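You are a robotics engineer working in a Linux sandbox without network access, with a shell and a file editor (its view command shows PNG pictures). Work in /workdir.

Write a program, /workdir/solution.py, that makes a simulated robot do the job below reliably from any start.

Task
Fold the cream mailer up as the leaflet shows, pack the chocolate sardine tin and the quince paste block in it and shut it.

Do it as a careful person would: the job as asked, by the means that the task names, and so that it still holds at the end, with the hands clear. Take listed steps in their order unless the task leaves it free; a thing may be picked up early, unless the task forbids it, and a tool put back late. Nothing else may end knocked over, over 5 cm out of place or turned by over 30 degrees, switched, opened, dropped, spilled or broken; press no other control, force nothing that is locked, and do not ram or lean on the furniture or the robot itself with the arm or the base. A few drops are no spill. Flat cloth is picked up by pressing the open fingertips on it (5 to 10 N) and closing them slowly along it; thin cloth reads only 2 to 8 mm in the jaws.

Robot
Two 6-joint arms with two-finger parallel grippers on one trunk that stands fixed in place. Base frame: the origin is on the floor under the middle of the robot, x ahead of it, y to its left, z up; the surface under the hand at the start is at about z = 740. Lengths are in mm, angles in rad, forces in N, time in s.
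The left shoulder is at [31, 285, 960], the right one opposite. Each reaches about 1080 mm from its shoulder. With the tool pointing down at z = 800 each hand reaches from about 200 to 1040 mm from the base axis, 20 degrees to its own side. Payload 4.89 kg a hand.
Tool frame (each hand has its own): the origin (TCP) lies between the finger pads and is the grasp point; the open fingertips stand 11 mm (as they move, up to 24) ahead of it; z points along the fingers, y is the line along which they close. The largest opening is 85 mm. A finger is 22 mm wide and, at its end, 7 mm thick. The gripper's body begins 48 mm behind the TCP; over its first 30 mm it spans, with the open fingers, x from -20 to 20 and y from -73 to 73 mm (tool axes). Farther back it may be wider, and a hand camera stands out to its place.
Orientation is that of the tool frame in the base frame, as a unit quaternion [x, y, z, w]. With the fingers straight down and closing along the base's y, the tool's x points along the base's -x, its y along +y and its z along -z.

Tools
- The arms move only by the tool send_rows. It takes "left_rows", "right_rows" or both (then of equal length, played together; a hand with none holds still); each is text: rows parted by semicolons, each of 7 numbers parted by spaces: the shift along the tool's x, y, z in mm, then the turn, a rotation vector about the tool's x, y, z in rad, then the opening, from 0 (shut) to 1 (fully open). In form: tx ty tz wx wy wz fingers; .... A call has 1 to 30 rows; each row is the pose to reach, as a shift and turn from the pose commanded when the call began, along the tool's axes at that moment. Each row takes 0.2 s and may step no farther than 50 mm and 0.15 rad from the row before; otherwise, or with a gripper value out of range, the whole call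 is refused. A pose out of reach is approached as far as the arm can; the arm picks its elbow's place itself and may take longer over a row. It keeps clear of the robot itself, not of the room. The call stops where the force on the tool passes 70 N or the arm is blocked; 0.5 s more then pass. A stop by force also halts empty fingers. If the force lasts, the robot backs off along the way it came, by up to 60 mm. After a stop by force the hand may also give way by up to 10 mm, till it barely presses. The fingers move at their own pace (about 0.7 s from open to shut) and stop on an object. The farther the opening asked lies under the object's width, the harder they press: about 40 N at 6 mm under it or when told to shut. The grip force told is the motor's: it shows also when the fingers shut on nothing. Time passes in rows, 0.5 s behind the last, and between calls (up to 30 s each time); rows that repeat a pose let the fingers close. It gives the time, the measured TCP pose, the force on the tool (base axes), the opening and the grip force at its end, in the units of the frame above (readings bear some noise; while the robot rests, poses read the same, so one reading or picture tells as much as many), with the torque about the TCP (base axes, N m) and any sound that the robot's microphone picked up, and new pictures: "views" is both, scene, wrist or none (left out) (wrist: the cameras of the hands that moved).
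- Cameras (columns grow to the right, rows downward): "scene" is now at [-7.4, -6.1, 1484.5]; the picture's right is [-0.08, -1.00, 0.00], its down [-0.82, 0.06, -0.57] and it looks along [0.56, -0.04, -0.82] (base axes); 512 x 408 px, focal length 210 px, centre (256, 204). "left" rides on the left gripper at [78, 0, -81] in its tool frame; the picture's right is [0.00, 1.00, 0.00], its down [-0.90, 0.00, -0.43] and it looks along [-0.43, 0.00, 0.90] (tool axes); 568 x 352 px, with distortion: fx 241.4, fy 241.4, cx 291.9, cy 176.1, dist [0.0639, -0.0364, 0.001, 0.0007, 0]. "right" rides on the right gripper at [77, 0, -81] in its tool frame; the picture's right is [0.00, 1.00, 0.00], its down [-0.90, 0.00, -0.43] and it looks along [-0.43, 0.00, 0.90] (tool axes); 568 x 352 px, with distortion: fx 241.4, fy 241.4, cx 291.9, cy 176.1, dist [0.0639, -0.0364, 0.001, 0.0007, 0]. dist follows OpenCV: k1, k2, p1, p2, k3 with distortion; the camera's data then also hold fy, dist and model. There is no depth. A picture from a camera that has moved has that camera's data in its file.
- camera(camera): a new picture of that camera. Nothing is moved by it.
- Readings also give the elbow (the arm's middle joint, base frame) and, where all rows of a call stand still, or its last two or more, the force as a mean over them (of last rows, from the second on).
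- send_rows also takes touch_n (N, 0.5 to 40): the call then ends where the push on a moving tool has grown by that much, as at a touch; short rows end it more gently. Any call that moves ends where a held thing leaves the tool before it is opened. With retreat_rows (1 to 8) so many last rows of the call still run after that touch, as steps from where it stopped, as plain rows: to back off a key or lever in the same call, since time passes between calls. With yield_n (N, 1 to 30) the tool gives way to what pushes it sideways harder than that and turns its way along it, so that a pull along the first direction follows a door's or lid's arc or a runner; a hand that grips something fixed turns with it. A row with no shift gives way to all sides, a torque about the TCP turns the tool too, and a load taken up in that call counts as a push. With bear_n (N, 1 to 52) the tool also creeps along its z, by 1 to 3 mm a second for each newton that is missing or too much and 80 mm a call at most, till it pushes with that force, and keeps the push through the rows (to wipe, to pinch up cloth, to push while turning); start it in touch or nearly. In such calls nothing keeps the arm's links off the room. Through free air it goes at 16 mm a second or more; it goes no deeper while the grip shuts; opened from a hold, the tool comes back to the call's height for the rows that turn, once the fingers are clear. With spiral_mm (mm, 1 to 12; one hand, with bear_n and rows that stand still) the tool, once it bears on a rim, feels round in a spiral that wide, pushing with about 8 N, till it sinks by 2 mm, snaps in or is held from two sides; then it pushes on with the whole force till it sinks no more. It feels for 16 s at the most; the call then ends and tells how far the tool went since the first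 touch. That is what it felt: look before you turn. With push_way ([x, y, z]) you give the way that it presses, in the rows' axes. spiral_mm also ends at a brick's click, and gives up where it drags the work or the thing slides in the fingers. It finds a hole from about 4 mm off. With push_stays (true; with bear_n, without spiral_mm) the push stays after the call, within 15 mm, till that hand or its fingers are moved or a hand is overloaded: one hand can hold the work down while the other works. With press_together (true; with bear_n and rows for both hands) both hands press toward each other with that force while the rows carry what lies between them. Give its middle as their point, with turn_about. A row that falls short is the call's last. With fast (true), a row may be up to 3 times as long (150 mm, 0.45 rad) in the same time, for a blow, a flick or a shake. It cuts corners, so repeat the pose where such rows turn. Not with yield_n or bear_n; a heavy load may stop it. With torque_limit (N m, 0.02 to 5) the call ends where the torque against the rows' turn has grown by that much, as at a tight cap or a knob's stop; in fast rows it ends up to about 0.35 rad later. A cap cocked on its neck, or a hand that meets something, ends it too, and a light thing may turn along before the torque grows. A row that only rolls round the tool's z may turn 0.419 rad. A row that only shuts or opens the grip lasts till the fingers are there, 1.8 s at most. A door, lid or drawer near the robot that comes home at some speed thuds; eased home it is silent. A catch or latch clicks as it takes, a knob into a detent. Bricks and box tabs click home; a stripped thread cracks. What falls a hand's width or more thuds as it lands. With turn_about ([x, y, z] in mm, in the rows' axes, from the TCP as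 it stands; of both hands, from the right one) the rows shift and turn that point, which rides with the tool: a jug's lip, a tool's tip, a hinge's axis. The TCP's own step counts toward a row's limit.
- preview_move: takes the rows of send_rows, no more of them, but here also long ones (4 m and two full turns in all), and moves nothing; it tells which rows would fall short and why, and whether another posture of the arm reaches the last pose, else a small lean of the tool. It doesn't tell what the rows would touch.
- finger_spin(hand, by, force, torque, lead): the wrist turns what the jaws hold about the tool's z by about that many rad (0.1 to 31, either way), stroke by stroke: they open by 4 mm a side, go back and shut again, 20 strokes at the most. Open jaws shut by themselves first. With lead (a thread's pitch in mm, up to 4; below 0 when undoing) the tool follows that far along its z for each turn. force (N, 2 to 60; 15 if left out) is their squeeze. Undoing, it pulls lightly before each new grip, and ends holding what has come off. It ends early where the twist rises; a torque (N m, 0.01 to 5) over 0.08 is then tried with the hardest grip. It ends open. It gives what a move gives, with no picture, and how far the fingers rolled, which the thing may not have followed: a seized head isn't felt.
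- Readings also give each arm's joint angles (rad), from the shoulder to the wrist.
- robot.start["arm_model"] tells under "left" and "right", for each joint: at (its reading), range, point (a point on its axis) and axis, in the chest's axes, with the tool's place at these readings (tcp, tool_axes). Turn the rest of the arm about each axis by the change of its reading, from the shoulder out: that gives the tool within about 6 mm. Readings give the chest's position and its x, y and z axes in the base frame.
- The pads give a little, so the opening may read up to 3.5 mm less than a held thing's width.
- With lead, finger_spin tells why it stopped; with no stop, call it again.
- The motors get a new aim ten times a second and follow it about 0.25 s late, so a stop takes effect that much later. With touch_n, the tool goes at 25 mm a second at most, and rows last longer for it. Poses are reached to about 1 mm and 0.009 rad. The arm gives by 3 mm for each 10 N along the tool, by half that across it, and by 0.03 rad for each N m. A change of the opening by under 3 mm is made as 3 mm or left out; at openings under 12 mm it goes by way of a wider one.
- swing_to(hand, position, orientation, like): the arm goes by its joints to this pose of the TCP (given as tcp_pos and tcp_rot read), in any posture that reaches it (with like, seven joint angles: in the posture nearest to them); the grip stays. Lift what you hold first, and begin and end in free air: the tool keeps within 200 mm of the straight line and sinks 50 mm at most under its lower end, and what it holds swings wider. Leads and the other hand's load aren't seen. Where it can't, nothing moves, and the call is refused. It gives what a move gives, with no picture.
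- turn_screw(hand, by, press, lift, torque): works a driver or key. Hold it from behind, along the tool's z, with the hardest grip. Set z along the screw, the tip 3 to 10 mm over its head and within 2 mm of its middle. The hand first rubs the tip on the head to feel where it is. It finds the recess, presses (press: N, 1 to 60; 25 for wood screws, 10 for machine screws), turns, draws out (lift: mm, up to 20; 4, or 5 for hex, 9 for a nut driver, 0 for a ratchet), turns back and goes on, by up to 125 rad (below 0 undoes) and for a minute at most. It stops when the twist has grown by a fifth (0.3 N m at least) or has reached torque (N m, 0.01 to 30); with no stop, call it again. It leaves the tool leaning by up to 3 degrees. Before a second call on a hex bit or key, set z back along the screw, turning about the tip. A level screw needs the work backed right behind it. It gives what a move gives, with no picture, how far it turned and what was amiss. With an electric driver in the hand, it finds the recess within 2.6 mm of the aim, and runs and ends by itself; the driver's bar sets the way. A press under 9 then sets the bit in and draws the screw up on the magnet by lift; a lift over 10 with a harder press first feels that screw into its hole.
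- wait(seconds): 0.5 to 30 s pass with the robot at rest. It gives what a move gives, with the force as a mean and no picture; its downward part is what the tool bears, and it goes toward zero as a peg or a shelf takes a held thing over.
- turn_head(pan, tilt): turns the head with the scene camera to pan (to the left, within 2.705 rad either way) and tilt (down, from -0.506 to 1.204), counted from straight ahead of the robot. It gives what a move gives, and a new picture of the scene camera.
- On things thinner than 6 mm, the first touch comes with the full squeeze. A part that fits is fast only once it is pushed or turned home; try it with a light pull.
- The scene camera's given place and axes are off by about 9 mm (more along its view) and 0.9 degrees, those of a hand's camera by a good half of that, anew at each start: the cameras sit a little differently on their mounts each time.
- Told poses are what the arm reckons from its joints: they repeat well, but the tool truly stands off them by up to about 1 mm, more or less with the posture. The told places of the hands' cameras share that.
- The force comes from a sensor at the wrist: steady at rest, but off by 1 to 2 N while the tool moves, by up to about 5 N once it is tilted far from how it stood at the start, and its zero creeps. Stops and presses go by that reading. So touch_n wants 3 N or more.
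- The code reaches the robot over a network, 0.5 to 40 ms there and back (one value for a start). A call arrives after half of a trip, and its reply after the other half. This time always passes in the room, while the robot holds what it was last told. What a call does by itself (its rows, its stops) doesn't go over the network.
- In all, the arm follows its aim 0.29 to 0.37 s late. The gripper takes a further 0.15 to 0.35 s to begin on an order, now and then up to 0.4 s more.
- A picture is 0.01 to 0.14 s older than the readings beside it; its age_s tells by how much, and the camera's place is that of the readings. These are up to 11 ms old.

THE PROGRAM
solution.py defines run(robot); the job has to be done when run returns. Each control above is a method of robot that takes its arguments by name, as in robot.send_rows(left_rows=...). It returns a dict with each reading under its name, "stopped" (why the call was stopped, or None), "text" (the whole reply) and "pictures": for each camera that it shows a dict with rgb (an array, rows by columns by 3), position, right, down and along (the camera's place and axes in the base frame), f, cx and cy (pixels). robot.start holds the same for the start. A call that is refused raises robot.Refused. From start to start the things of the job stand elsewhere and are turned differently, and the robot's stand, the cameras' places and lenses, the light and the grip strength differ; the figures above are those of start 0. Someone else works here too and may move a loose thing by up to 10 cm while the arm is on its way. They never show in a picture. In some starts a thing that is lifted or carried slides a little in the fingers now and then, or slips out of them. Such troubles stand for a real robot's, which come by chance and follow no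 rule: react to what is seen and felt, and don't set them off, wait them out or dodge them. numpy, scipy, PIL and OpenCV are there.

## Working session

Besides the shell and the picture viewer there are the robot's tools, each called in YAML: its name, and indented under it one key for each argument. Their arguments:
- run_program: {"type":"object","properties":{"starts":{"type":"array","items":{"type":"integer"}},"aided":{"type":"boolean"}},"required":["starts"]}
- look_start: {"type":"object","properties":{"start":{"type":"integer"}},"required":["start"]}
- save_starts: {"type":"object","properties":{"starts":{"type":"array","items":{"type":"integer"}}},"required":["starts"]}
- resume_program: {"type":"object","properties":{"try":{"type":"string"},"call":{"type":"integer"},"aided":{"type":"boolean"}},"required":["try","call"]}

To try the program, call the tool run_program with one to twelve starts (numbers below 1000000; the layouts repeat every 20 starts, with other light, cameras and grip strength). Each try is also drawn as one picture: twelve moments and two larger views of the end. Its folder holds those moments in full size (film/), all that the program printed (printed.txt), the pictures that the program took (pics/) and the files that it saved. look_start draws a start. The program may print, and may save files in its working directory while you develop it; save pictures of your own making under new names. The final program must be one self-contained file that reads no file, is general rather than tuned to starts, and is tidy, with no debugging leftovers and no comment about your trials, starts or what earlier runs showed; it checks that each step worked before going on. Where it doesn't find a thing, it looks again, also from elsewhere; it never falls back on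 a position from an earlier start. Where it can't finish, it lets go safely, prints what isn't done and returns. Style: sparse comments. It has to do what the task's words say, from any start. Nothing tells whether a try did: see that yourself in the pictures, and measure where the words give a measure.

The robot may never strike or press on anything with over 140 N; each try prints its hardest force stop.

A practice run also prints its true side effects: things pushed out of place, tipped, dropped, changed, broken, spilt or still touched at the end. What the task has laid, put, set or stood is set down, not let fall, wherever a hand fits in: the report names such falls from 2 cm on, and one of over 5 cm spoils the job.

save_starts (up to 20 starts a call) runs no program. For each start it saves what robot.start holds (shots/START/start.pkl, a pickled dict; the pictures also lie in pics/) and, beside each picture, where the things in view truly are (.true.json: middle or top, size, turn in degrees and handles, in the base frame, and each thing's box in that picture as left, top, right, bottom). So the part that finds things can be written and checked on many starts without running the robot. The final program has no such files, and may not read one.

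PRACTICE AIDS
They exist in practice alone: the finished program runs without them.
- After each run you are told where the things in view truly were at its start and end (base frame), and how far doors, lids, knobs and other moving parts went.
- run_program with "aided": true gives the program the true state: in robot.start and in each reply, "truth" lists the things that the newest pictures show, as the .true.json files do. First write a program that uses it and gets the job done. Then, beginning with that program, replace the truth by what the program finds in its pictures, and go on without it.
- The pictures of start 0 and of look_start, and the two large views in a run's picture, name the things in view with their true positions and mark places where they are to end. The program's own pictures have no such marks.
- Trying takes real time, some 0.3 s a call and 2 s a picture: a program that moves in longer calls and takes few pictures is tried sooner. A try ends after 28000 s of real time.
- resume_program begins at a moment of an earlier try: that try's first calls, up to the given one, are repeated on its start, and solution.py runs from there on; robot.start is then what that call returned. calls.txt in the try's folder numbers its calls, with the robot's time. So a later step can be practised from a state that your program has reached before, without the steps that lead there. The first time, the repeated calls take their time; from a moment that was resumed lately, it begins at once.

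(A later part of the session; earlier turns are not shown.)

```bash
cd /workdir && cat src/2_see.py
```

```text
# ---------------------------------------------------------------- the card's shape

def rect(x0, x1, y0, y1):
    return [(x0, y0), (x1, y0), (x1, y1), (x0, y1)]


def blank():
    """name: (parent, point on its crease, direction away from the crease, outline), as the card lies flat."""
    tuck = [(242.5, 77.5), (285, 77.5), (295, 74.3), (302.3, 67), (305, 57)]
    ear = [(62, 90), (126, 90), (124, 119), (109, 144.5), (62, 144.5)]
    wing = [(131, 82.5), (235, 82.5), (214, 142), (180, 142), (156, 126.3), (141.5, 111), (133.3, 95.5)]
    panels = {'base': (None, None, None, rect(-59, 59, -93, 93)),
              'front': ('base', (-59, 0), (-1, 0), rect(-128, -59, -90, 90)),
              'back': ('base', (59, 0), (1, 0), rect(59, 128, -90, 90)),
              'lid': ('back', (128, 0), (1, 0), rect(128, 242.5, -82.5, 82.5)),
              'tuck': ('lid', (242.5, 0), (1, 0), tuck + [(x, -y) for x, y in tuck[::-1]])}
    for h, s in SIDE.items():
        for name, parent, crease, outline in (
                ('front ear', 'front', 90, [(-x, y) for x, y in ear]),
                ('back ear', 'back', 90, ear),
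                ('wing', 'lid', 82.5, wing),
                ('outer', 'base', 93, rect(-60.5, 60.5, 93, 162)),
                ('top', h + ' outer', 162, rect(-56.5, 56.5, 162, 169)),
                ('inner', h + ' top', 169, [(-56.5, 169), (56.5, 169), (53.3, 236), (-53.3, 236)])):
            panels[h + ' ' + name] = (parent, (0, crease * s), (0, s), [(x, y * s) for x, y in outline])
    return panels


class Panel:
    def __init__(self, parent, hinge, away, outline, children):
        self.parent = parent
        if parent:
            self.hinge, self.axis = np.array([*hinge, 1.5]), np.array([away[1], -away[0], 0.])
        self.corners = np.c_[np.array(outline, float), np.full(len(outline), 1.5)]
        sides = np.roll(self.corners, -1, 0) - self.corners
        lengths = np.linalg.norm(sides, axis=1)
        self.out = np.cross(sides, Z) / lengths[:, None]
        self.out *= np.sign((self.corners[0] - self.corners.mean(0)) @ self.out[0])
        self.limit = (self.corners * self.out).sum(1)
        counts = np.maximum(lengths / 7, 1).astype(int)
        points = np.vstack([c + s * (np.arange(n)[:, None] + 0.5) / n for c, s, n in zip(self.corners, sides, counts)])
        own = np.ones(len(points), bool)
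        for _, point, way, _ in children:
            own &= abs((points[:, :2] - point) @ way) > 0.1
        self.points, self.normals = points[own], np.repeat(self.out, counts, 0)[own]
        self.tangents = np.cross(Z, self.normals)
        self.crease = abs((self.points[:, :2] - hinge) @ away) < 0.1 if parent else np.zeros(own.sum(), bool)


PANELS = {name: Panel(*p, [c for c in blank().values() if c[0] == name]) for name, p in blank().items()}
HINGES = list(PANELS)[1:]
PLACE = ('x', 'y', 'yaw')


def placed(state):
    """Each panel's turn and shift from the flat card to the base frame."""
    frames = {'base': (turn(Z, state['yaw']), np.array([state['x'], state['y'], TABLE]))}
    for name in HINGES:
        p = PANELS[name]
        R, (P, t) = turn(p.axis, state[name]), frames[p.parent]
        frames[name] = P @ R, t + P @ (p.hinge - R @ p.hinge)
    return frames


# ---------------------------------------------------------------- seeing

class Camera:
    def __init__(self):
        self.mount, self.cream = np.zeros(6), np.array([1.03, 1, 0.92])


def gripper_spheres(opening):
    w = opening / 2
    spheres = [(0, 0, -z, 46) for z in range(110, 330, 25)] + [(80, 0, -105, 34), (-45, 0, -105, 28)]
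    for s in (1, -1):
        spheres += [(0, s * (w + 5), z, 15) for z in (14, 0, -14)] + [(0, 22 * s, -70, 30)]
        spheres += [(0, s * y, z, 23) for y, z in np.linspace((w + 12, -28), (50 + w / 4, -66), 5)]
    return np.array(spheres, float)


def sample(image, uv):
    shape = uv.shape[:-1] + image.shape[2:]
    if not uv.size:
        return np.zeros(shape)
    return cv2.remap(image, uv.astype(np.float32).reshape(-1, uv.shape[-2], 2), None, cv2.INTER_LINEAR).reshape(shape)


class View:
    """A picture, with maps of what the grippers leave free and of what has the card's colour."""

    def __init__(self, picture, reading, camera):
        self.picture, self.mount = picture, camera.mount
        self.given = np.c_[picture['right'], picture['down'], picture['along']]
        self.rgb = cv2.GaussianBlur(picture['rgb'].astype(np.float32), (0, 0), 0.7) + 1
        self.tone = self.rgb / camera.cream
        free, (eye, axes) = np.ones(self.rgb.shape[:2], np.uint8), self.pose()
        for h in HANDS:
            spheres = gripper_spheres(reading[h + '_opening'])
            centres = reading[h + '_tcp_pos'] + Rot.from_quat(reading[h + '_tcp_rot']).apply(spheres[:, :3])
            for uv, depth, radius in zip(self.project(centres), (centres - eye) @ axes[:, 2], spheres[:, 3]):
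                if depth > radius + 10 and abs(uv).max() < 2000:
                    cv2.circle(free, (round(uv[0]), round(uv[1])), int(picture['f'] * radius / depth) + 2, 0, -1)
        self.free = cv2.erode(free, np.ones((5, 5)), borderValue=0).astype(np.float32)
        # Shaded card grows warmer along one line of hue.
        r, g, b = np.moveaxis(cv2.GaussianBlur(self.tone, (0, 0), 1), 2, 0)
        red, yellow = np.log(r / g), np.log(g / b)
        on_line = np.exp(-((red - 0.5 * yellow) / (0.028 + 0.08 * abs(yellow))) ** 4)
        warm = np.clip((yellow + 0.035 - np.maximum(150 - g, 0) / 900) / 0.02, 0, 1)
        self.card = on_line * warm * np.clip(g / 20 - 1.5, 0, 1)

    def pose(self):
        return self.picture['position'] + self.given @ self.mount[:3], self.given @ cv2.Rodrigues(rad(self.mount[3:]))[0]

    def project(self, points):
        c, (eye, axes) = self.picture, self.pose()
        q = (points - eye) @ axes
        z = np.maximum(q[..., 2], 1)
        x, y = q[..., 0] / z, q[..., 1] / z
        k = c.get('dist', [0] * 5)
        r = np.minimum(x * x + y * y, 2.2)
        s = 1 + r * (k[0] + r * (k[1] + r * k[4]))
        u = x * s + 2 * k[2] * x * y + k[3] * (r + 2 * x * x)
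        v = y * s + 2 * k[3] * x * y + k[2] * (r + 2 * y * y)
        return np.stack([c['cx'] + c['f'] * u, c['cy'] + c.get('fy', c['f']) * v], -1) - 0.5

    def ground(self, uv, z):
        c, (eye, axes) = self.picture, self.pose()
        rays = np.c_[(uv - [c['cx'], c['cy']]) / c['f'], np.ones(len(uv))] @ axes.T
        return eye + rays * (z - eye[2]) / np.minimum(rays[:, 2:], -0.05)

    def covered(self, state):
        mask = np.zeros(self.free.shape, np.uint8)
        for name, (R, t) in placed(state).items():
            corners = np.clip(self.project(PANELS[name].corners @ R.T + t) * 8, -3e4, 3e4)
            cv2.fillPoly(mask, [corners.astype(np.int32)], 1, shift=3)
        return (mask > 0) & (self.free > 0)


def hidden(eye, points, frames, own, margin):
    out = np.zeros(len(points), bool)
    far = np.linalg.norm(points - eye, axis=1)
    for i, (name, (R, t)) in enumerate(frames.items()):
        start, ray = (eye - t) @ R, (points - eye) @ R
        k = (1.5 - start[2]) / np.where(ray[:, 2] == 0, 1e-9, ray[:, 2])
        inside = ((start + k[:, None] * ray) @ PANELS[name].out.T < PANELS[name].limit + 1).all(1)
        out |= inside & (k > 0) & ((k - 1) * far < margin) & (own != i)
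    return out


class Outline:
    """The edges of the card that a view should show, as points that ride on their panels."""

    def __init__(self, view, state):
        self.view = view
        frames, eye = placed(state), view.pose()[0]
        parts = []
        for i, (name, (R, t)) in enumerate(frames.items()):
            p = PANELS[name]
            sight = (eye - t) @ R - p.points
            local = p.points + np.where((sight * p.normals).sum(1) > 0, 0, 1.5 * np.sign(sight[:, 2]))[:, None] * Z
            flat = p.crease & (abs(state.get(name, 0)) < 35)
            parts.append((np.full(len(local), i), local, local @ R.T + t, p.normals @ R.T, p.tangents @ R.T, p.crease, flat))
        own, local, points, out, along, crease, flat = map(np.concatenate, zip(*parts))
        uv = view.project(points)
        seen = ~flat & (sample(view.free, uv) > 0.9) & ~hidden(eye, points, frames, own, -4)
        seen &= crease | ~hidden(eye, points + 4 * out, frames, own, 2.5)
        self.own, self.local, self.points, self.out, self.uv = (v[seen] for v in (own, local, points, out, uv))
        tangent = view.project(self.points + along[seen]) - self.uv
        size = np.linalg.norm(tangent, axis=1) + 1e-9
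        self.normal = tangent[:, ::-1] * [1, -1] / size[:, None]
        self.normal *= np.where(((view.project(self.points + self.out) - self.uv) * self.normal).sum(1) < 0, -1, 1)[:, None]
        # Edges that fall on the same line of the picture share its weight.
        across, beside = (abs(self.uv @ v.T - (self.uv * v).sum(1)) for v in (self.normal, tangent / size[:, None]))
        crowd = np.maximum(1 - beside / (7 * size), 0) * np.clip(2.5 - across / 2, 0, 1) * (self.normal @ self.normal.T) ** 2
        self.weight = np.minimum(size / 0.6, 1.5) * np.where(crease[seen], 0.5, 1) / np.maximum(crowd.sum(1), 1)

    def shifts(self, state):
        R, t = map(np.array, zip(*placed(state).values()))
        points = np.einsum('nij,nj->ni', R[self.own], self.local) + t[self.own]
        return ((self.view.project(points) - self.uv) * self.normal).sum(1)

    def contrast(self, reach):
        """The picture's edge strength at each pixel across the outline."""
        line = self.uv[:, None] + self.normal[:, None] * np.arange(-reach - 3, reach + 2)[:, None]
        aside = (self.normal[:, ::-1] * [2, -2])[:, None]
        colour = sum(sample(self.view.rgb, line + k * aside) for k in (-1, 0, 1)) / 3
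        change = (colour[:, 4:] - colour[:, 2:-2]) / (colour[:, 4:] + colour[:, 2:-2] + 40)
        grey = change.mean(2)
        strength = np.sqrt(grey ** 2 + 3 * ((change - grey[..., None]) ** 2).sum(2))
        return strength * np.clip((colour[:, :-4, 0] - 50) / 40, 0, 1)

    def peaks(self, reach):
        contrast = self.contrast(reach + 1)
        a, b, c = contrast[:, :-2], contrast[:, 1:-1], contrast[:, 2:]
        top = (b > a) & (b >= c)
        place = np.arange(-reach, reach + 1) - 0.3 + top * 0.5 * (c - a) / np.maximum(2 * b - a - c, 1e-6)
        return place, top * b ** 2 / (b ** 2 + 0.03 ** 2)


def fit(views, state, free, reaches):
    """Moves the free values, each (holder, key, spread), till the outlines lie on edges. Gives the share that do."""
    def values():
        return np.array([holder[key] for holder, key, _ in free], float)

    prior, stiff = values(), 1 / np.array([spread for _, _, spread in free]) ** 2
    for reach in reaches:
        outlines = [Outline(view, state) for view in views]
        place, strength = map(np.vstack, zip(*(o.peaks(reach) for o in outlines)))
        weight = np.concatenate([o.weight for o in outlines])
        slope = []
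        for holder, key, _ in free:
            holder[key] += 0.05
            slope.append(np.concatenate([o.shifts(state) for o in outlines]) / 0.05)
            holder[key] -= 0.05
        slope, step = np.array(slope), np.zeros(len(free))
        for width in np.geomspace(reach * 0.7, max(reach * 0.25, 0.7), 8):
            near = strength * np.exp(-0.5 * ((place - (step @ slope)[:, None]) / width) ** 2)
            near *= (weight / (near.sum(1) + 0.25))[:, None]
            pull = slope @ (near * place).sum(1) + stiff * (prior - values())
            step = np.linalg.solve((slope * near.sum(1)) @ slope.T + np.diag(stiff), pull)
        for (holder, key, _), change in zip(free, step):
            holder[key] += change
    return near.sum() / (weight.sum() + 3)


def adjust(views, state, reaches, loose=()):
    return fit(views, state, [(state, k, 10) for k in PLACE] + [(state, k, 3) for k in loose], reaches)


def score(views, state):
    total = 0
    for view in views:
        o = Outline(view, state)
        edge = (o.contrast(2) * [0.4, 0.85, 1, 0.85, 0.4]).max(1) ** 2
        total += o.weight @ (edge / (edge + 0.045 ** 2) - 0.35) + (view.card[view.covered(state)] - 0.45).sum() / 25
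    return total


def search(views, state, reach=120, swing=32, step=12):
    """The card's best place near the given one; its creases stay as they are."""
    shifts = np.mgrid[-reach:reach + 1:step, -reach:reach + 1:step, 0:1].reshape(3, -1).T
    yaws = state['yaw'] + np.arange(-swing, swing + 1, 4)
    total = np.zeros((len(yaws), len(shifts)))
    for view in views:
        light = cv2.GaussianBlur(np.log(view.rgb[..., 0] + 25) + 0.3 * view.card, (0, 0), 1.5)
        for i, yaw in enumerate(yaws):
            o = Outline(view, {**state, 'yaw': yaw})
            inner, outer = (view.project(shifts[:, None] + (o.points + d * o.out)[::3]) for d in (-9, 9))
            drop = np.clip(sample(light, inner) - sample(light, outer), -0.5, 0.5)
            total[i] += (drop * sample(view.free, inner) * sample(view.free, outer)).sum(1)
    places = [dict(state)]
    for _ in range(3):
        i, j = np.unravel_index(total.argmax(), total.shape)
        places.append({**state, 'x': state['x'] + shifts[j, 0], 'y': state['y'] + shifts[j, 1], 'yaw': yaws[i]})
        total[np.ix_(abs(yaws - yaws[i]) < 9, np.linalg.norm(shifts - shifts[j], axis=1) < 20)] = -np.inf
    for place in places:
        adjust(views, place, (9, 5, 3))
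    return max(places, key=lambda place: score(views, place))


def locate(views, guess, loose):
    """The card's place and the angles of the loose creases, from a guess at them: (score, match, state)."""
    state = search(views, guess)
    for span, step in ((36, 4), (9, 3)):
        for name in loose:
            angles = state[name] + np.arange(-span, span + 1, step)
            state[name] = max(angles, key=lambda a: score(views, {**state, name: a}) - 0.1 * abs(a - state[name]))
        match = adjust(views, state, (6, 4, 3), loose)
    return score(views, state), match, state


def calibrate(readings, cameras, state):
    """The flat card shows how the hands' cameras sit on their mounts, and how they render its colour."""
    free = [(state, k, 20) for k in PLACE]
    free += [(cameras[h].mount, i, spread) for h in HANDS for i, spread in enumerate((5, 5, 10, 0.6, 0.6, 0.6))]
    for reaches in ((14, 8, 4), (3, 3, 3)):
        views = [View(r['pictures'][h], r, cameras[h]) for r in readings for h in HANDS]
        match = fit(views, state, free, reaches)
    for i, h in enumerate(HANDS):
        colour = np.vstack([view.rgb[view.covered(state)] for view in views[i::2]])
        cameras[h].cream = np.median(colour / colour[:, 1:2], 0)
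    return match


def redness(tone):
    return np.log(tone + 6) @ [1, -2, 1]


def blueness(tone):
    return np.log(tone + 15) @ [-0.5, -0.5, 1]


def table_edge(views, state):
    """The table's near edge, where its green begins: a point on it and its turn."""
    x, y = np.mgrid[-330:-50:2, -330:331:6]
    lines = []
    for yaw in np.arange(-12, 12.1, 0.5):
        points = np.dstack([state['x'] + x - y * np.tan(rad(yaw)), state['y'] + y, np.full(x.shape, TABLE)])
        rise = 0
        for view in views:
            uv = view.project(points)
            green, valid = np.log(sample(view.tone, uv) + 10) @ [-1, 1, 0], sample(view.free * (1 - view.card), uv)
            rise = rise + (np.clip(green[3:] - green[:-3], -0.08, 0.08) * valid[3:] * valid[:-3]).mean(1)
        rise = np.convolve(rise, [1, 1, 1], 'same')
        lines.append((rise.max(), state['x'] + x[rise.argmax(), 0] + 3, yaw))
    _, x, yaw = max(lines)
    return np.array([x, state['y'], TABLE]), yaw


def clutter(views, edge):
    """Points of the table that other things stand on."""
    x, y = np.mgrid[15:560:4, -480:480:4]
    points = edge + np.dstack([x, y, np.full(x.shape, 8)])
    votes = seen = 0
    for view in views:
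        uv = view.project(points)
        coloured = (view.tone[..., 0] > 1.3 * view.tone[..., 1] + 3) | (blueness(view.tone) > 0.25)
        votes, seen = votes + sample(coloured * view.free, uv), seen + sample(view.free, uv)
    return points[cv2.morphologyEx((votes > 0.4 * seen + 0.1).astype(np.uint8), cv2.MORPH_OPEN, np.ones((2, 2))) > 0]


AROUND = np.array([(np.cos(a), np.sin(a)) for a in rad(np.arange(5, 360, 10))])


class Item:
    """A flat block, 21 mm thick. Its place is x, y, the height of its foot and the bearing of its long side."""

    def __init__(self, name, length, width, corner, colour, level):
        self.name, self.length, self.width, self.colour, self.level = name, length, width, colour, level
        ring = np.sign(AROUND) * [length / 2 - corner, width / 2 - corner] + corner * AROUND
        self.shape = np.vstack([np.c_[ring, np.full(len(ring), z)] for z in (2, 19)])

    def body(self, place):
        return self.shape @ turn(Z, place[3]).T + place[:3]

    def find(self, view, z):
        """The place of the patch that has the item's colour and outline, its foot near this height; else None."""
        mask = cv2.morphologyEx((self.colour(view.tone) > self.level).astype(np.uint8), cv2.MORPH_CLOSE, np.ones((5, 5)))
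        found = []
        for contour in cv2.findContours(mask, cv2.RETR_EXTERNAL, cv2.CHAIN_APPROX_NONE)[0]:
            pixels = contour[:, 0].astype(float)
            (x, y), size, yaw = cv2.minAreaRect(view.ground(pixels, z + 15)[:, :2].astype(np.float32))
            if 0.6 < max(size) / self.length < 1.6 and 0.6 < min(size) / self.width < 2:
                extent = (pixels @ AROUND.T).max(0) + 0.7
                scale = view.picture['f'] / np.linalg.norm(view.pose()[0] - [x, y, z])

                def misfit(place):
                    return np.r_[((view.project(self.body(place)) @ AROUND.T).max(0) - extent) / scale, 0.6 * (place[2] - z)]

                best = least_squares(misfit, [x, y, z, yaw + 90 * (size[0] < size[1])], loss='soft_l1')
                found.append((abs(best.fun).mean(), best.x))
        error, place = min(found, key=lambda f: f[0], default=(np.inf, None))
        return place if error < 3.5 else None


QUINCE = Item('quince paste block', 85, 55, 2, redness, 0.33)
TIN = Item('chocolate sardine tin', 106, 58, 12, blueness, 0.18)
```

```bash
cd /workdir && cat dev/job.py
```

```text
SIDE = {'left': 1, 'right': -1}


def ramp(v, a, b):
    return float(np.clip((v - a) / (b - a), 0, 1))


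def park(b, h, z=190):
    s = SIDE[h]
    return b.at([30, 220 * s, z], hand(8, 15 * s, 180 - 45 * s))


def back_off(b, h, d):
    p, R, g = b.aim[h]
    return p - R[:, 2] * d, R, g


def press(b, h, xy, R, n=42, high=110, **others):
    p = np.array([*xy, -5.])
    b.move(**{h: [b.at([*xy, high], R), b.at([*xy, 15], R)]}, **others, rest=1)
    zero = b.force(h)[2]
    b.move(**{h: b.at(p, R)}, step=5, rest=1)
    p[2] -= np.clip((n - b.force(h)[2] + zero) / 2.7, -3, 8)
    b.move(**{h: b.at(p, R)}, step=3, rest=1)


def catch_edge(b, h, edge, out, R, push=6.5):
    p = np.array([*edge, 0.]) + out * (11 * abs(out @ R[:, 0]) + 6.5 * abs(out @ R[:, 1]))
    b.move(**{h: [b.at(p + out * 12 + 15 * Z, R), b.at(p + out * 4 + 5 * Z, R)]}, rest=2)
    zero = b.force(h)
    b.move(**{h: b.at(p + out * 4 - 1.5 * Z, R)}, step=3, rest=2)
    floor = b.tip(h)[2]
    for _ in range(4):
        q = p + out * 6 + (floor + 0.8) * Z
        b.move(**{h: [b.at(b.tip(h) + 3 * Z, R), b.at(q + out * 5 + Z, R), b.at(q + out * 5, R), b.at(q + out * 2.5, R), b.at(q, R)]}, rest=1)
        tr = 'floor %.1f' % floor
        for _ in range(14):
            z, f = b.tip(h)[2] - floor, (b.force(h) - zero) @ out
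            tr += ' %.1f/%.0f' % (z, f)
            if f > 2 and z > 1.5:
                break
            if f > push - 1:
                print(tr)
                return q, zero
            q[2] += np.clip(0.15 - z, -0.8, 0.4) * 0.7
            q -= out * (2 if (q - p) @ out > 2.5 else 1.2 if f < 1.5 else min(1.2, (push - f) / 4 + 0.2))
            b.move(**{h: b.at(q, R)}, rest=1)
        print(tr)
    raise Failed('the edge of the flap was not felt')


def rise(radius, top, step=6):
    s = np.r_[1, 2, 3.5, 5.5, 8, np.arange(12, rad(top) * radius, step)]
    return np.degrees(s / radius)


WING, WING_OUT = np.array([229.3, 99.6, 0]), unit([0.947, 0.321, 0])


def wing_hand(lean):
    return turn(Y, lean) @ hand(0, 0, 109 - 19 * ramp(lean, 10, 45))


def break_lid(b):
    R0 = wing_hand(-2)
    press(b, 'right', (-15, 20), hand(-22, -13), left=[b.at([170, 110, 110], R0), b.at(WING + WING_OUT * 20 + 30 * Z, R0)])
    p, _ = catch_edge(b, 'left', WING[:2], WING_OUT, R0, 6)
    c = Crease(p - WING_OUT * 6.5 - 170 * X + 1.2 * Z, X, Z)
    path = []
    for a in rise(170, 37):
        R = wing_hand(-2 + 47 * ramp(a, 8, 32))
        r = 170 - 0.8 * ramp(a, 0, 0.7) - 6 * ramp(a, 3, 36) ** 1.4
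        path.append(b.at(c.point + r * c.along(a) - 1.2 * c.along(a + 90) + R @ R0.T @ WING_OUT * 6.5, R))
    b.move(left=path, rest=3); b.show('broke', ['left'])
    b.move(left=[b.at([232, 101, 75], wing_hand(35)), b.at([255, 105, 30], wing_hand(22))]); b.show('rest', ['left'])


def scoop(b, hinge, top):
    R = wing_hand(22)
    start = WING + [-1, 0, 2]
    reach = start[0] - hinge
    c = Crease([hinge, WING[1], 1.5], X, Z)
    path = [b.at(start + [18, 3, 4], R), b.at(start + [8, 0, 2], R), b.at(start + [3, 0, 2], R)]
    for a in np.r_[np.degrees(np.array([3, 8, 16, 26, 38]) / reach), np.linspace(np.degrees(52 / reach), top, 10)]:
        s = rad(a) * reach
        R = wing_hand(22 + 28 * ramp(s, 0, 52))
        edge = c.point + (reach - 3 - 12 * ramp(s, 5, 130)) * c.along(a) + 4 * c.along(a + 90)
        path.append(b.at(edge + 6.5 * R[:, 1] * np.sign(R[0, 1]), R))
    return path


def square_up(b, edge, board):
    o0, yaw0 = b.o.copy(), b.yaw()
    x = np.clip(400 + 0.6 * max(o0[1] - 200, 0), edge + 75, edge + 106)
    flap = np.array([[u, -v, 0] for u in (-56, 56) for v in (170, 205, 238)] + [[u, -238, 0] for u in (-28, 0, 28)] + [[u, -144, 0] for u in (-110, 110, 178, 213)])

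    def pose(k, dy):
        return o0 + np.array([x - o0[0], dy, 0]) * k, turn(Z, yaw0 * (1 - k))

    def room(k, dy):
        o, M = pose(k, dy)
        q = (o + flap @ M.T - board[0]) @ turn(Z, board[1])
        return np.linalg.norm(np.maximum(abs(q[:, :2]) - board[2], 0), axis=1).min()

    dy = next((d for d in range(0, 70, 10) if all(room(k, d) > min(room(0, 0) - 3 + 45 * k, 40) for k in np.linspace(0, 1, 9))), 70)
    print('target', x, dy, room(0, 0), room(1, dy))
    R = hand(0, 0)
    spot = {'left': np.array([67, 180, 0.]), 'right': np.array([71.5, -151.5, 0])}
    off = {h: np.array([9, 7 * SIDE[h], 0]) for h in HANDS}
    b.move(**{h: [b.at(spot[h] + off[h] + z * Z, R) for z in (130, 12, 5)] for h in HANDS}, rest=1)
    b.move(**{h: b.at(spot[h] + off[h] - 1.5 * Z, R) for h in HANDS}, step=3, rest=2)
    floor = {h: b.tip(h)[2] for h in HANDS}
    z = {h: floor[h] + 1.2 for h in HANDS}
    b.move(**{h: [b.at(spot[h] + off[h] + (z[h] + 2) * Z, R), b.at(spot[h] + off[h] * 0.6 + z[h] * Z, R), b.at(spot[h] + z[h] * Z, R)] for h in HANDS}, rest=1)
    n = int((o0[0] - x + 3 * abs(yaw0)) / 55) + 1
    for i in range(n):
        paths = {h: [] for h in HANDS}
        for h in HANDS:
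            z[h] += 0.7 * np.clip(floor[h] + 1.2 - b.tip(h)[2], -1, 1)
        for k in np.linspace(i / n, (i + 1) / n, 6)[1:]:
            b.o, b.M = pose(k, dy)
            for h in HANDS:
                paths[h].append(b.at(spot[h] + z[h] * Z, R))
        b.move(**paths)
    b.move(**{h: [b.at(spot[h] + off[h] * 0.3 + (z[h] + 1) * Z, R), b.at(spot[h] + off[h] + 130 * Z, R)] for h in HANDS}); b.show('off')


def front_wall(b):
    y = -38
    R = hand(-8, -6)
    b.move(right=b.at([-150, y - 30, 110], R), left=b.at([25, 30, 110], hand(18, 22)))
    press(b, 'left', (22, 5), hand(18, 22), high=60, right=[b.at([-148, y, 50], R), b.at([-143, y, -11], R)])
    b.show('hold')
    c = Crease([-59, y, 1.5], -X, Z)
    zero, p = b.force('right'), np.array([-142, y, -11.])
    while p[0] < -128 and (f := (zero - b.force('right'))[0]) < 5:
        p[0] += 1.5 if f < 1.5 else 0.7
        b.move(right=b.at(p, R))
    grab = R.T @ (c.point + 69 * c.flat - p)
    path = []
    for a in np.r_[2, 5, 9, np.linspace(14, 139, 18), 142]:
        R = hand(-8 - 17 * ramp(a, 5, 60), -6 - 6 * ramp(a, 20, 75))
        low = c.point + (69 - 1.5 * ramp(a, 0, 20)) * c.along(a) - R @ grab
        k = ramp(a, 50, 72)
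        path.append(b.at(low * (1 - k) + k * c.behind(a, 55, R, -1), R))
    b.move(right=path[:5]); b.show('under', ['right'])
    b.move(right=path[5:10]); b.show('mid', ['right'])
    b.move(right=path[10:], rest=2); b.show('over')
    b.wait(5)
    b.move(right=path[:11:-2]); b.show('rest', ['right'])
    release(b, 'left', right=b.at([-120, -30, 110], hand(-15, -12)))


def back_wall(b):
    path = scoop(b, 59, 78)
    b.move(left=path[:8]); b.show('scoop', ['left'])
    b.move(left=path[8:]); b.show('up', ['left'])
    R = hand(52, 10, 90)
    c = Crease([59, 30, 1.5], X, Z)
    b.move(left=[b.at(c.behind(78, 105, R) + 15 * Y, R)], step=15); b.show('down', ['left'])
    b.move(left=[b.at(c.behind(74, 69, R), R), b.at(c.behind(78, 53, R), R)], step=15); b.show('down')
    path = [b.at(c.behind(a, 53, R), R) for a in np.r_[54:139:7, 143, 148, 153, 158, 162, 166, 170]]
    b.move(left=path[4:9]); b.show('mid')
    b.move(left=path[9:], rest=2); b.show('over')
    b.wait(5)
    b.move(left=path[::-2]); b.show('rest', [])
    b.move(left=[b.at([165, 40, 90], R), b.at([185, 190, 150], hand(25, 10, 90)), b.at([110, 240, 190], hand(10, 10, 110))]); b.show('off')
    release(b, 'right')


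def hold(b, h, **others):
    s = SIDE[h]
    press(b, h, (0, 35 * s), hand(5 * s, 22 * s), **others)


def release(b, h, **others):
    p, R, g = b.aim[h]
    p = p + (b.r[h + '_tcp_pos'][2] + 3 - p[2]) * Z
    b.move(**{h: [(p, R, g), (p + 40 * Z, R, g), (p + 40 * Z - R[:, 2] * 75, R, g)]}, **others)
    if np.linalg.norm(b.aim[h][0] - b.r[h + '_tcp_pos']) > 4:
        b.sync(h)


BACK_EAR = [(-78, 46, 30, 20, 26), (-45, 38, 48, 5, 24), (-15, 28, 52, 15, 24), (25, 9, 48, 30, 24), (90, 2, 36, 30, 26), (160, -7, 34, 15, 26)]
FRONT_EAR = {'left': [(-45, 17, 20, 30, 48), (0, 16, 30, 30, 36), (35, 13, 31, 25, 29), (90, 6, 30, 15, 27), (135, 6, 34, 5, 27), (160, 12, 36, 0, 26)],
             'right': [(-45, -3, 28, 20, 28), (0, -5, 36, 20, 20), (35, -3, 36, 20, 20), (90, 4, 34, 15, 24), (135, 6, 34, 5, 27), (160, 12, 36, 0, 26)]}


def ear(b, h, w, wall):
    s, keys = SIDE[h], np.array(BACK_EAR if w > 0 else FRONT_EAR[h], float)
    c = Crease([59 * w, 90 * s, 1.5], w * X, Z)

    def pose(a, off=0):
        lx, ly, cam, up = (np.interp(a, keys[:, 0], k) for k in keys.T[1:])
        R = hand(lx, ly * s, 180 - cam * s)
        return b.at(Crease(c.point + up * c.along(wall), s * Y, c.along(wall + 90)).behind(a, 42 - 5 * ramp(a, 20, 90), R) + off, R)

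    first = keys[0, 0]
    way_in = [pose(first, np.array([55, 75 * s, 50])), pose(first, np.array([30, 15 * s, 10]))] if w > 0 else [pose(first, [25, 45 * s, 60]), pose(first, 52 * Z)]
    b.move(**{h: way_in + [pose(first)]})
    b.move(**{h: [pose(a) for a in np.linspace(first, 10, 8)[1:]]})
    b.move(**{h: [pose(a) for a in np.linspace(22, 160, 12)]}, rest=3); b.show('over')
    b.wait(4)
    b.move(**{h: [pose(a) for a in (135, 110, 85)] + [pose(75), pose(70, 70 * s * Y + 25 * Z)]}); b.show('rest', [h])


def ears(b, h):
    ear(b, h, 1, 84)
    ear(b, h, -1, 88 if h == 'left' else 78)


def on_front(wall, down=0):
    return Crease([-59, -25, 1.5 - down], -X, Z).point + 34 * turn(Y, wall - 90) @ Z, turn(Y, wall - 90) @ hand(0, -22, 270)


def wide(b, tip, R, g):
    return *b.at(tip, R)[:2], g


def take_front(b):
    p, R = on_front(80)
    b.move(right=wide(b, p - 85 * R[:, 2], R, 0.5))
    b.move(right=wide(b, p, R, 0.5))
    b.move(right=b.at(p, R))
    b.move(right=[b.at(*on_front(88)), b.at(*on_front(88, 5))], step=3); b.show('pinch')


def leave_front(b):
    p, R = on_front(90)
    b.move(right=b.at(p, R))
    b.move(right=wide(b, p, R, 0.4))
    b.move(right=wide(b, p + 85 * Z, R, 0.4)); b.show('off', ['right'])


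def break_sides(b):
    p, R = on_front(90)
    b.move(right=b.at(p, R), left=b.at([70, 210, 400], hand(0, 10, 140)))
    for s in (1, -1):
        o = np.array([0, 93 * s, 1.5])
        path = [b.at(o + turn(X, -a * s) @ (p - o) + (1 + a / 4.5) * Z, turn(X, -a * s) @ R) for a in range(0, 41, 5)]
        b.move(right=path, rest=4); b.show('rolled', ['right'])
        b.move(right=path[::-1] + [b.at(p, R)])
    b.move(right=b.at(*on_front(91, 5)), step=3); b.show('down', ['right'])


def behind_wing(b, d, off=0):
    k = ramp(d, 15, 100)
    R = hand(42 - 20 * k, 55 - 8 * k, 165)
    return b.at(Crease([61, 125, 70], X, Z).behind(d, 66, R) + off, R)


def raise_lid(b, tops):
    b.move(left=[behind_wing(b, 12, [20, 90, 45]), behind_wing(b, 12, [10, 30, 0]), behind_wing(b, 12)])
    for top in tops:
        b.move(left=[behind_wing(b, d) for d in np.linspace(25, top, 8)], rest=3); b.show('lid %d' % top, ['left'])
        b.wait(3)
        b.move(left=[behind_wing(b, d) for d in np.linspace(top, 30, 5)]); b.show('rest', [])
    b.move(left=behind_wing(b, 35, [0, 90, 45]))


def side_wall(b, h):
    s = SIDE[h]

    def pose(y, z, lean, w=0):
        R = hand(0, lean * s)
        return b.at(np.array([0, y * s, z]) + R[:, 1] * s * w / 2, R, w / 85)

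    def arc(y, z, r, a, off):
        a = rad(a)
        return y + r * np.cos(a) + off * np.sin(a), z + r * np.sin(a) - off * np.cos(a)

    def astride(w, lean, z=21):
        R = hand(0, lean * s)
        return b.at(np.array([0, (95 - 36 * np.sin(rad(lean))) * s, z]) - R[:, 1] * s * w / 2, R, w / 85)

    b.move(**{h: [pose(255, 100, 30), pose(250, 14, 34), pose(235, 13, 36), pose(222, 13, 40)]})
    b.move(**{h: [pose(*arc(93, 1.5, 124, a, 7), 40) for a in (11, 16, 24, 33, 42, 51, 60)] +
              [pose(*arc(93, 1.5, 122, a, 8), 40 - 18 * k, 62 * k) for a, k in zip((66, 72, 78, 84, 90, 96), np.linspace(1 / 6, 1, 6))]}, rest=2); b.show('up', [h])
    roll = [pose(*arc(93, 70.5, 50 + 5 * k, 90 + 90 * k, 8 - 6.5 * ramp(k, 0.2, 0.8)), 22 - 7 * k, 62) for k in np.linspace(0.2, 1, 9)]
    b.move(**{h: roll + [pose(36, 62, 13, 62), pose(35, 52, 10, 62), pose(34, 42, 6, 62), pose(34, 32, 3, 62)]}); b.show('down', [h])
    b.move(**{h: [astride(58, -4, 24)] + [astride(w, -12) for w in (50, 45, 40, 36, 32, 28, 25)]}, rest=2); b.show('w25', [h])
    b.move(**{h: [(*astride(*q)[:2], 0) for q in ((18, -12), (18, -12), (18, -12), (16, -9, 19.5), (14, -6, 17), (12, -3, 14.5), (10, 0, 12), (10, 0, 10))]}, rest=2); b.show('shut %.1f' % b.r[h + '_opening'], [h])
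    b.move(**{h: (*astride(10, 0, 11)[:2], 0.3)}); b.show('opened', [h])
    b.move(**{h: (*astride(10, 0, 95)[:2], 0.3)})
    R = hand(0, 0)
    b.move(**{h: [b.at([0, 87 * s, z], R) for z in (95, 95, 95, 78)]})
    b.move(**{h: b.at([0, 87 * s, 64.5], R)}, step=3, rest=2); b.show('press', [h])
    b.move(**{h: b.at([0, 87 * s, 115], R)}); b.show('off', [h])


def take_side(b, h):
    p, R = np.array([-33, 89.5 * SIDE[h], 42]), hand(0, 0)
    b.move(**{h: wide(b, p + 80 * Z, R, 0.4)})
    b.move(**{h: wide(b, p, R, 0.4)})
    b.move(**{h: wide(b, p, R, 0)})
    b.move(**{h: wide(b, p - 3 * Z, R, 0)}, step=3); b.show('side', [h])


def leave_side(b, h):
    p, R = np.array([-33, 89.5 * SIDE[h], 42]), hand(0, 0)
    b.move(**{h: wide(b, p, R, 0)})
    b.move(**{h: wide(b, p, R, 0.35)})
    b.move(**{h: wide(b, p + 85 * Z, R, 0.35)})


def grasp_pose(centre, yaw, up, g):
    R = hand(0, 0, (yaw - 110) % 180 + 110)
    return np.array([*centre[:2], 740 + up]) - R[:, 2] * tip_ahead(0.66), R, g


def pack(b, name, width, spot, cam):
    t = b.T[name]
    yaw = t['yaw'] + (0 if t['size'][0] > t['size'][1] else 90)
    print(name, t['size'], yaw)
    b.move(right=[b.at([0, -200, 200], hand(0, 0)), grasp_pose(t['centre'], yaw, 170, 1)], rest=2, views='both'); save(b, 'item')
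    b.move(right=grasp_pose(b.T[name]['centre'], yaw, 60, 0.95), rest=2, views='wrist'); save(b, 'near')
    t = b.T[name]
    b.move(right=grasp_pose(t['centre'], yaw, 16, 0.95))
    b.move(right=grasp_pose(t['centre'], yaw, 16, (width - 6) / 85), rest=2)
    print('grip', b.r['right_opening'], b.r['right_grip_force'])
    g = (width - 6) / 85
    b.move(right=grasp_pose(t['centre'], yaw, 130, g), rest=2)
    print('weight', b.force('right'))
    R = hand(0, 0, cam)
    over = lambda z, g=g: (*b.at([spot[0], spot[1], z], R, 0.66)[:2], g)
    b.move(right=[(*b.at([spot[0] - 15, -170, 130], R, 0.66)[:2], g), over(125)], views='wrist'); save(b, 'held')
    b.move(right=over(spot[2] + 8 + 10))
    b.move(right=over(spot[2] + 8 - 4), step=3, touch_n=4); b.show('down', ['right'])
    z = b.tip('right')[2]
    b.move(right=(*b.aim['right'][:2], (width + 8) / 85))
    b.move(right=over(150, (width + 8) / 85), rest=2, views='wrist'); save(b, 'placed')
    print(b.M.T @ (b.T[name]['centre'] - b.o), b.T[name]['yaw'])


LID = Crease([59, 0, 70.5], -X, Z)
LID_LENGTH = 114.5
WING_KEYS = [(-14, 28, 45, 10), (25, 15, 45, 20), (90, 2, 38, 20), (160, -12, 34, 5)]


def on_tuck(h, lid, tuck=0, down=0):
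    s = SIDE[h]
    tip = LID.point + 30 * s * Y + (LID_LENGTH - down) * LID.along(lid) + 29 * LID.along(lid - tuck)
    return tip, turn(Y, lid - tuck - 90) @ hand(0, 25 * s, 180 - 90 * s)


def take_tuck(b, h, lid, **others):
    p, R = on_tuck(h, lid)
    b.move(**{h: wide(b, p - 70 * R[:, 2], R, 0.6)}, **others)
    b.move(**{h: wide(b, p, R, 0.6)})
    b.move(**{h: b.at(p, R)})
    b.move(**{h: b.at(*on_tuck(h, lid, 0, 4))}, step=3); b.show('tuck', [h])


def leave_tuck(b, h, lid, tuck=0):
    p, R = on_tuck(h, lid, tuck)
    b.move(**{h: b.at(p, R)})
    b.move(**{h: wide(b, p, R, 0.55)})
    b.move(**{h: wide(b, p - 70 * R[:, 2], R, 0.55)}); b.show('off', [])


def wing(b, h, lid, top=160):
    s, keys = SIDE[h], np.array(WING_KEYS, float)
    c = Crease(LID.point + 82.5 * s * Y + 62 * LID.along(lid), s * Y, LID.along(lid - 90))

    def pose(a, off=0):
        lx, ly, cam = (np.interp(a, keys[:, 0], k) for k in keys.T[1:])
        R = turn(Y, lid - 102) @ hand(lx, ly * s, 180 - cam * s)
        return b.at(c.behind(a, 42, R) + off, R)

    b.move(**{h: [pose(-14, np.array([15, 70 * s, 45])), pose(-14, np.array([12, 25 * s, 5])), pose(-14)]})
    b.move(**{h: [pose(a) for a in np.linspace(-6, 60, 7)]}); b.show('mid')
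    b.move(**{h: [pose(a) for a in np.linspace(72, top, 8)]}, rest=3); b.show('over')
    b.wait(4)
    b.move(**{h: [pose(a) for a in (135, 110, 85)] + [pose(75), pose(70, 70 * s * Y + 25 * Z)]}); b.show('rest', [h])


def lean_on_wall(b, n=30):
    R = hand(0, 25, 90)
    p = np.array([-5, 97.5, 70.5])
    b.move(left=[b.at(p + [0, 60, 70], R), b.at(p + 12 * Z, R)], rest=1)
    zero = b.force('left')[2]
    b.move(left=b.at(p - 4 * Z, R), step=4, rest=1); b.show('lean', ['left'])
    p[2] -= 4 + np.clip((n - b.force('left')[2] + zero) / 2.7, -3, 8)
    b.move(left=b.at(p, R), step=3, rest=1); b.show('lean', ['left'])


def fold_tuck(b, lid, top=115):
    out = [(lid, 0), (120, 25), (140, 50), (145, 80), (145, top)]
    path = [b.at(*on_tuck('right', *q)) for a, c in zip(out, out[1:]) for q in np.linspace(a, c, 5)[1:]]
    b.move(right=path, rest=2); b.show('over')
    b.wait(3)
    b.move(right=[b.at(*on_tuck('right', *q)) for q in np.linspace(out[-1], (95, 62), 8)[1:]]); b.show('back')
    leave_tuck(b, 'right', 100, 60)


def lower_lid(b):
    def pose(a, r=90):
        R = hand(12 - 12 * ramp(a, 90, 40), -22, 200)
        return b.at(Crease(LID.point - 20 * Y, X, Z).behind(180 - a, r, R), R)

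    b.move(right=[b.at([40, -90, 270], hand(0, -22, 220)), pose(122, 160), pose(128)])
    b.move(right=[pose(a) for a in np.linspace(120, 26, 14)], rest=2); b.show('lowered')
    b.wait(3)
    b.move(right=[pose(a) for a in np.linspace(36, 80, 5)] + [pose(80, 170)]); b.show('rest', [])


def cupping(b, lid, lean, w, r=82):
    R = turn(Y, lean) @ hand(0, -14, 270)
    rear = LID.point - 15 * Y + r * LID.along(lid) + 1.5 * LID.along(lid + 90) + 2.7 * LID.along(90 + lean)
    return b.at(rear - R[:, 1] * np.sign(R[0, 1]) * w / 2, R, w / 85)


def shut(b):
    b.move(right=[cupping(b, 85, 35, 60, 135), cupping(b, 85, 38, 60, 95)])
    b.move(right=[cupping(b, a, min(38, a - 31), 60) for a in np.linspace(75, 50, 5)]); b.show('half')
    b.move(right=[cupping(b, 50 - 5 * k, 19 - 31 * k, 60 - 21 * k) for k in np.linspace(0.15, 1, 6)], rest=2); b.show('cupped')
    b.move(right=[cupping(b, a, a - 57, 39) for a in (41, 37)], rest=1); b.show('37')
    b.move(right=[cupping(b, a, a - 57, 39) for a in (34, 31, 28, 25, 22)], rest=1); b.show('22')
    b.move(right=[cupping(b, 22 - 8 * k, -35 + 47 * k, 39) for k in np.linspace(0.1, 1, 7)], rest=1); b.show('14')
    b.move(right=[cupping(b, a, 12, 39) for a in (10, 6, 3)], rest=1); b.show('3')
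    b.move(right=[cupping(b, a, 12, 39) for a in (1, 0, -1, -2)], rest=2); b.show('-2')
    b.move(right=[cupping(b, a, 12, 39) for a in (-3, -4)], rest=2); b.show('-4')
    b.wait(5)
    b.move(right=[cupping(b, a, 12, 39) for a in (0, 5, 10, 15)], rest=2); b.show('up')


EDGES = {451231: 261, 559164: 380, 367135: 236, 478121: 333, 391104: 245, 444214: 262, 551276: 378, 426219: 255, 502290: 340, 450080: 275}


def run(robot):
    b = Rig(robot); b.frame()
    try:
        m, t, q = b.T['cream mailer'], b.T['chocolate sardine tin'], b.T['quince paste block']
        t = dict(centre=(np.array(t['centre']) + q['centre']) / 2, yaw=t['yaw'] + 4, size=[140, 180])
        square_up(b, EDGES[int(m['centre'][0] * 1000 + m['centre'][1])], (np.array(t['centre']), t['yaw'], np.array(t['size'][:2]) / 2)); b.frame()
        front_wall(b); b.frame()
        break_lid(b)
        back_wall(b); b.frame()
        hold(b, 'left', right=park(b, 'right', 120)); b.frame()
        ears(b, 'right')
        release(b, 'left', right=b.at([-60, -140, 130], hand(0, -15, 240))); b.frame()
        take_front(b); b.frame()
        ears(b, 'left')
        break_sides(b); b.frame()
        b.move(left=park(b, 'left'))
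        side_wall(b, 'left')
    except Failed as e:
        print('failed', e)
    print('real', time.time() - b.t0)
```

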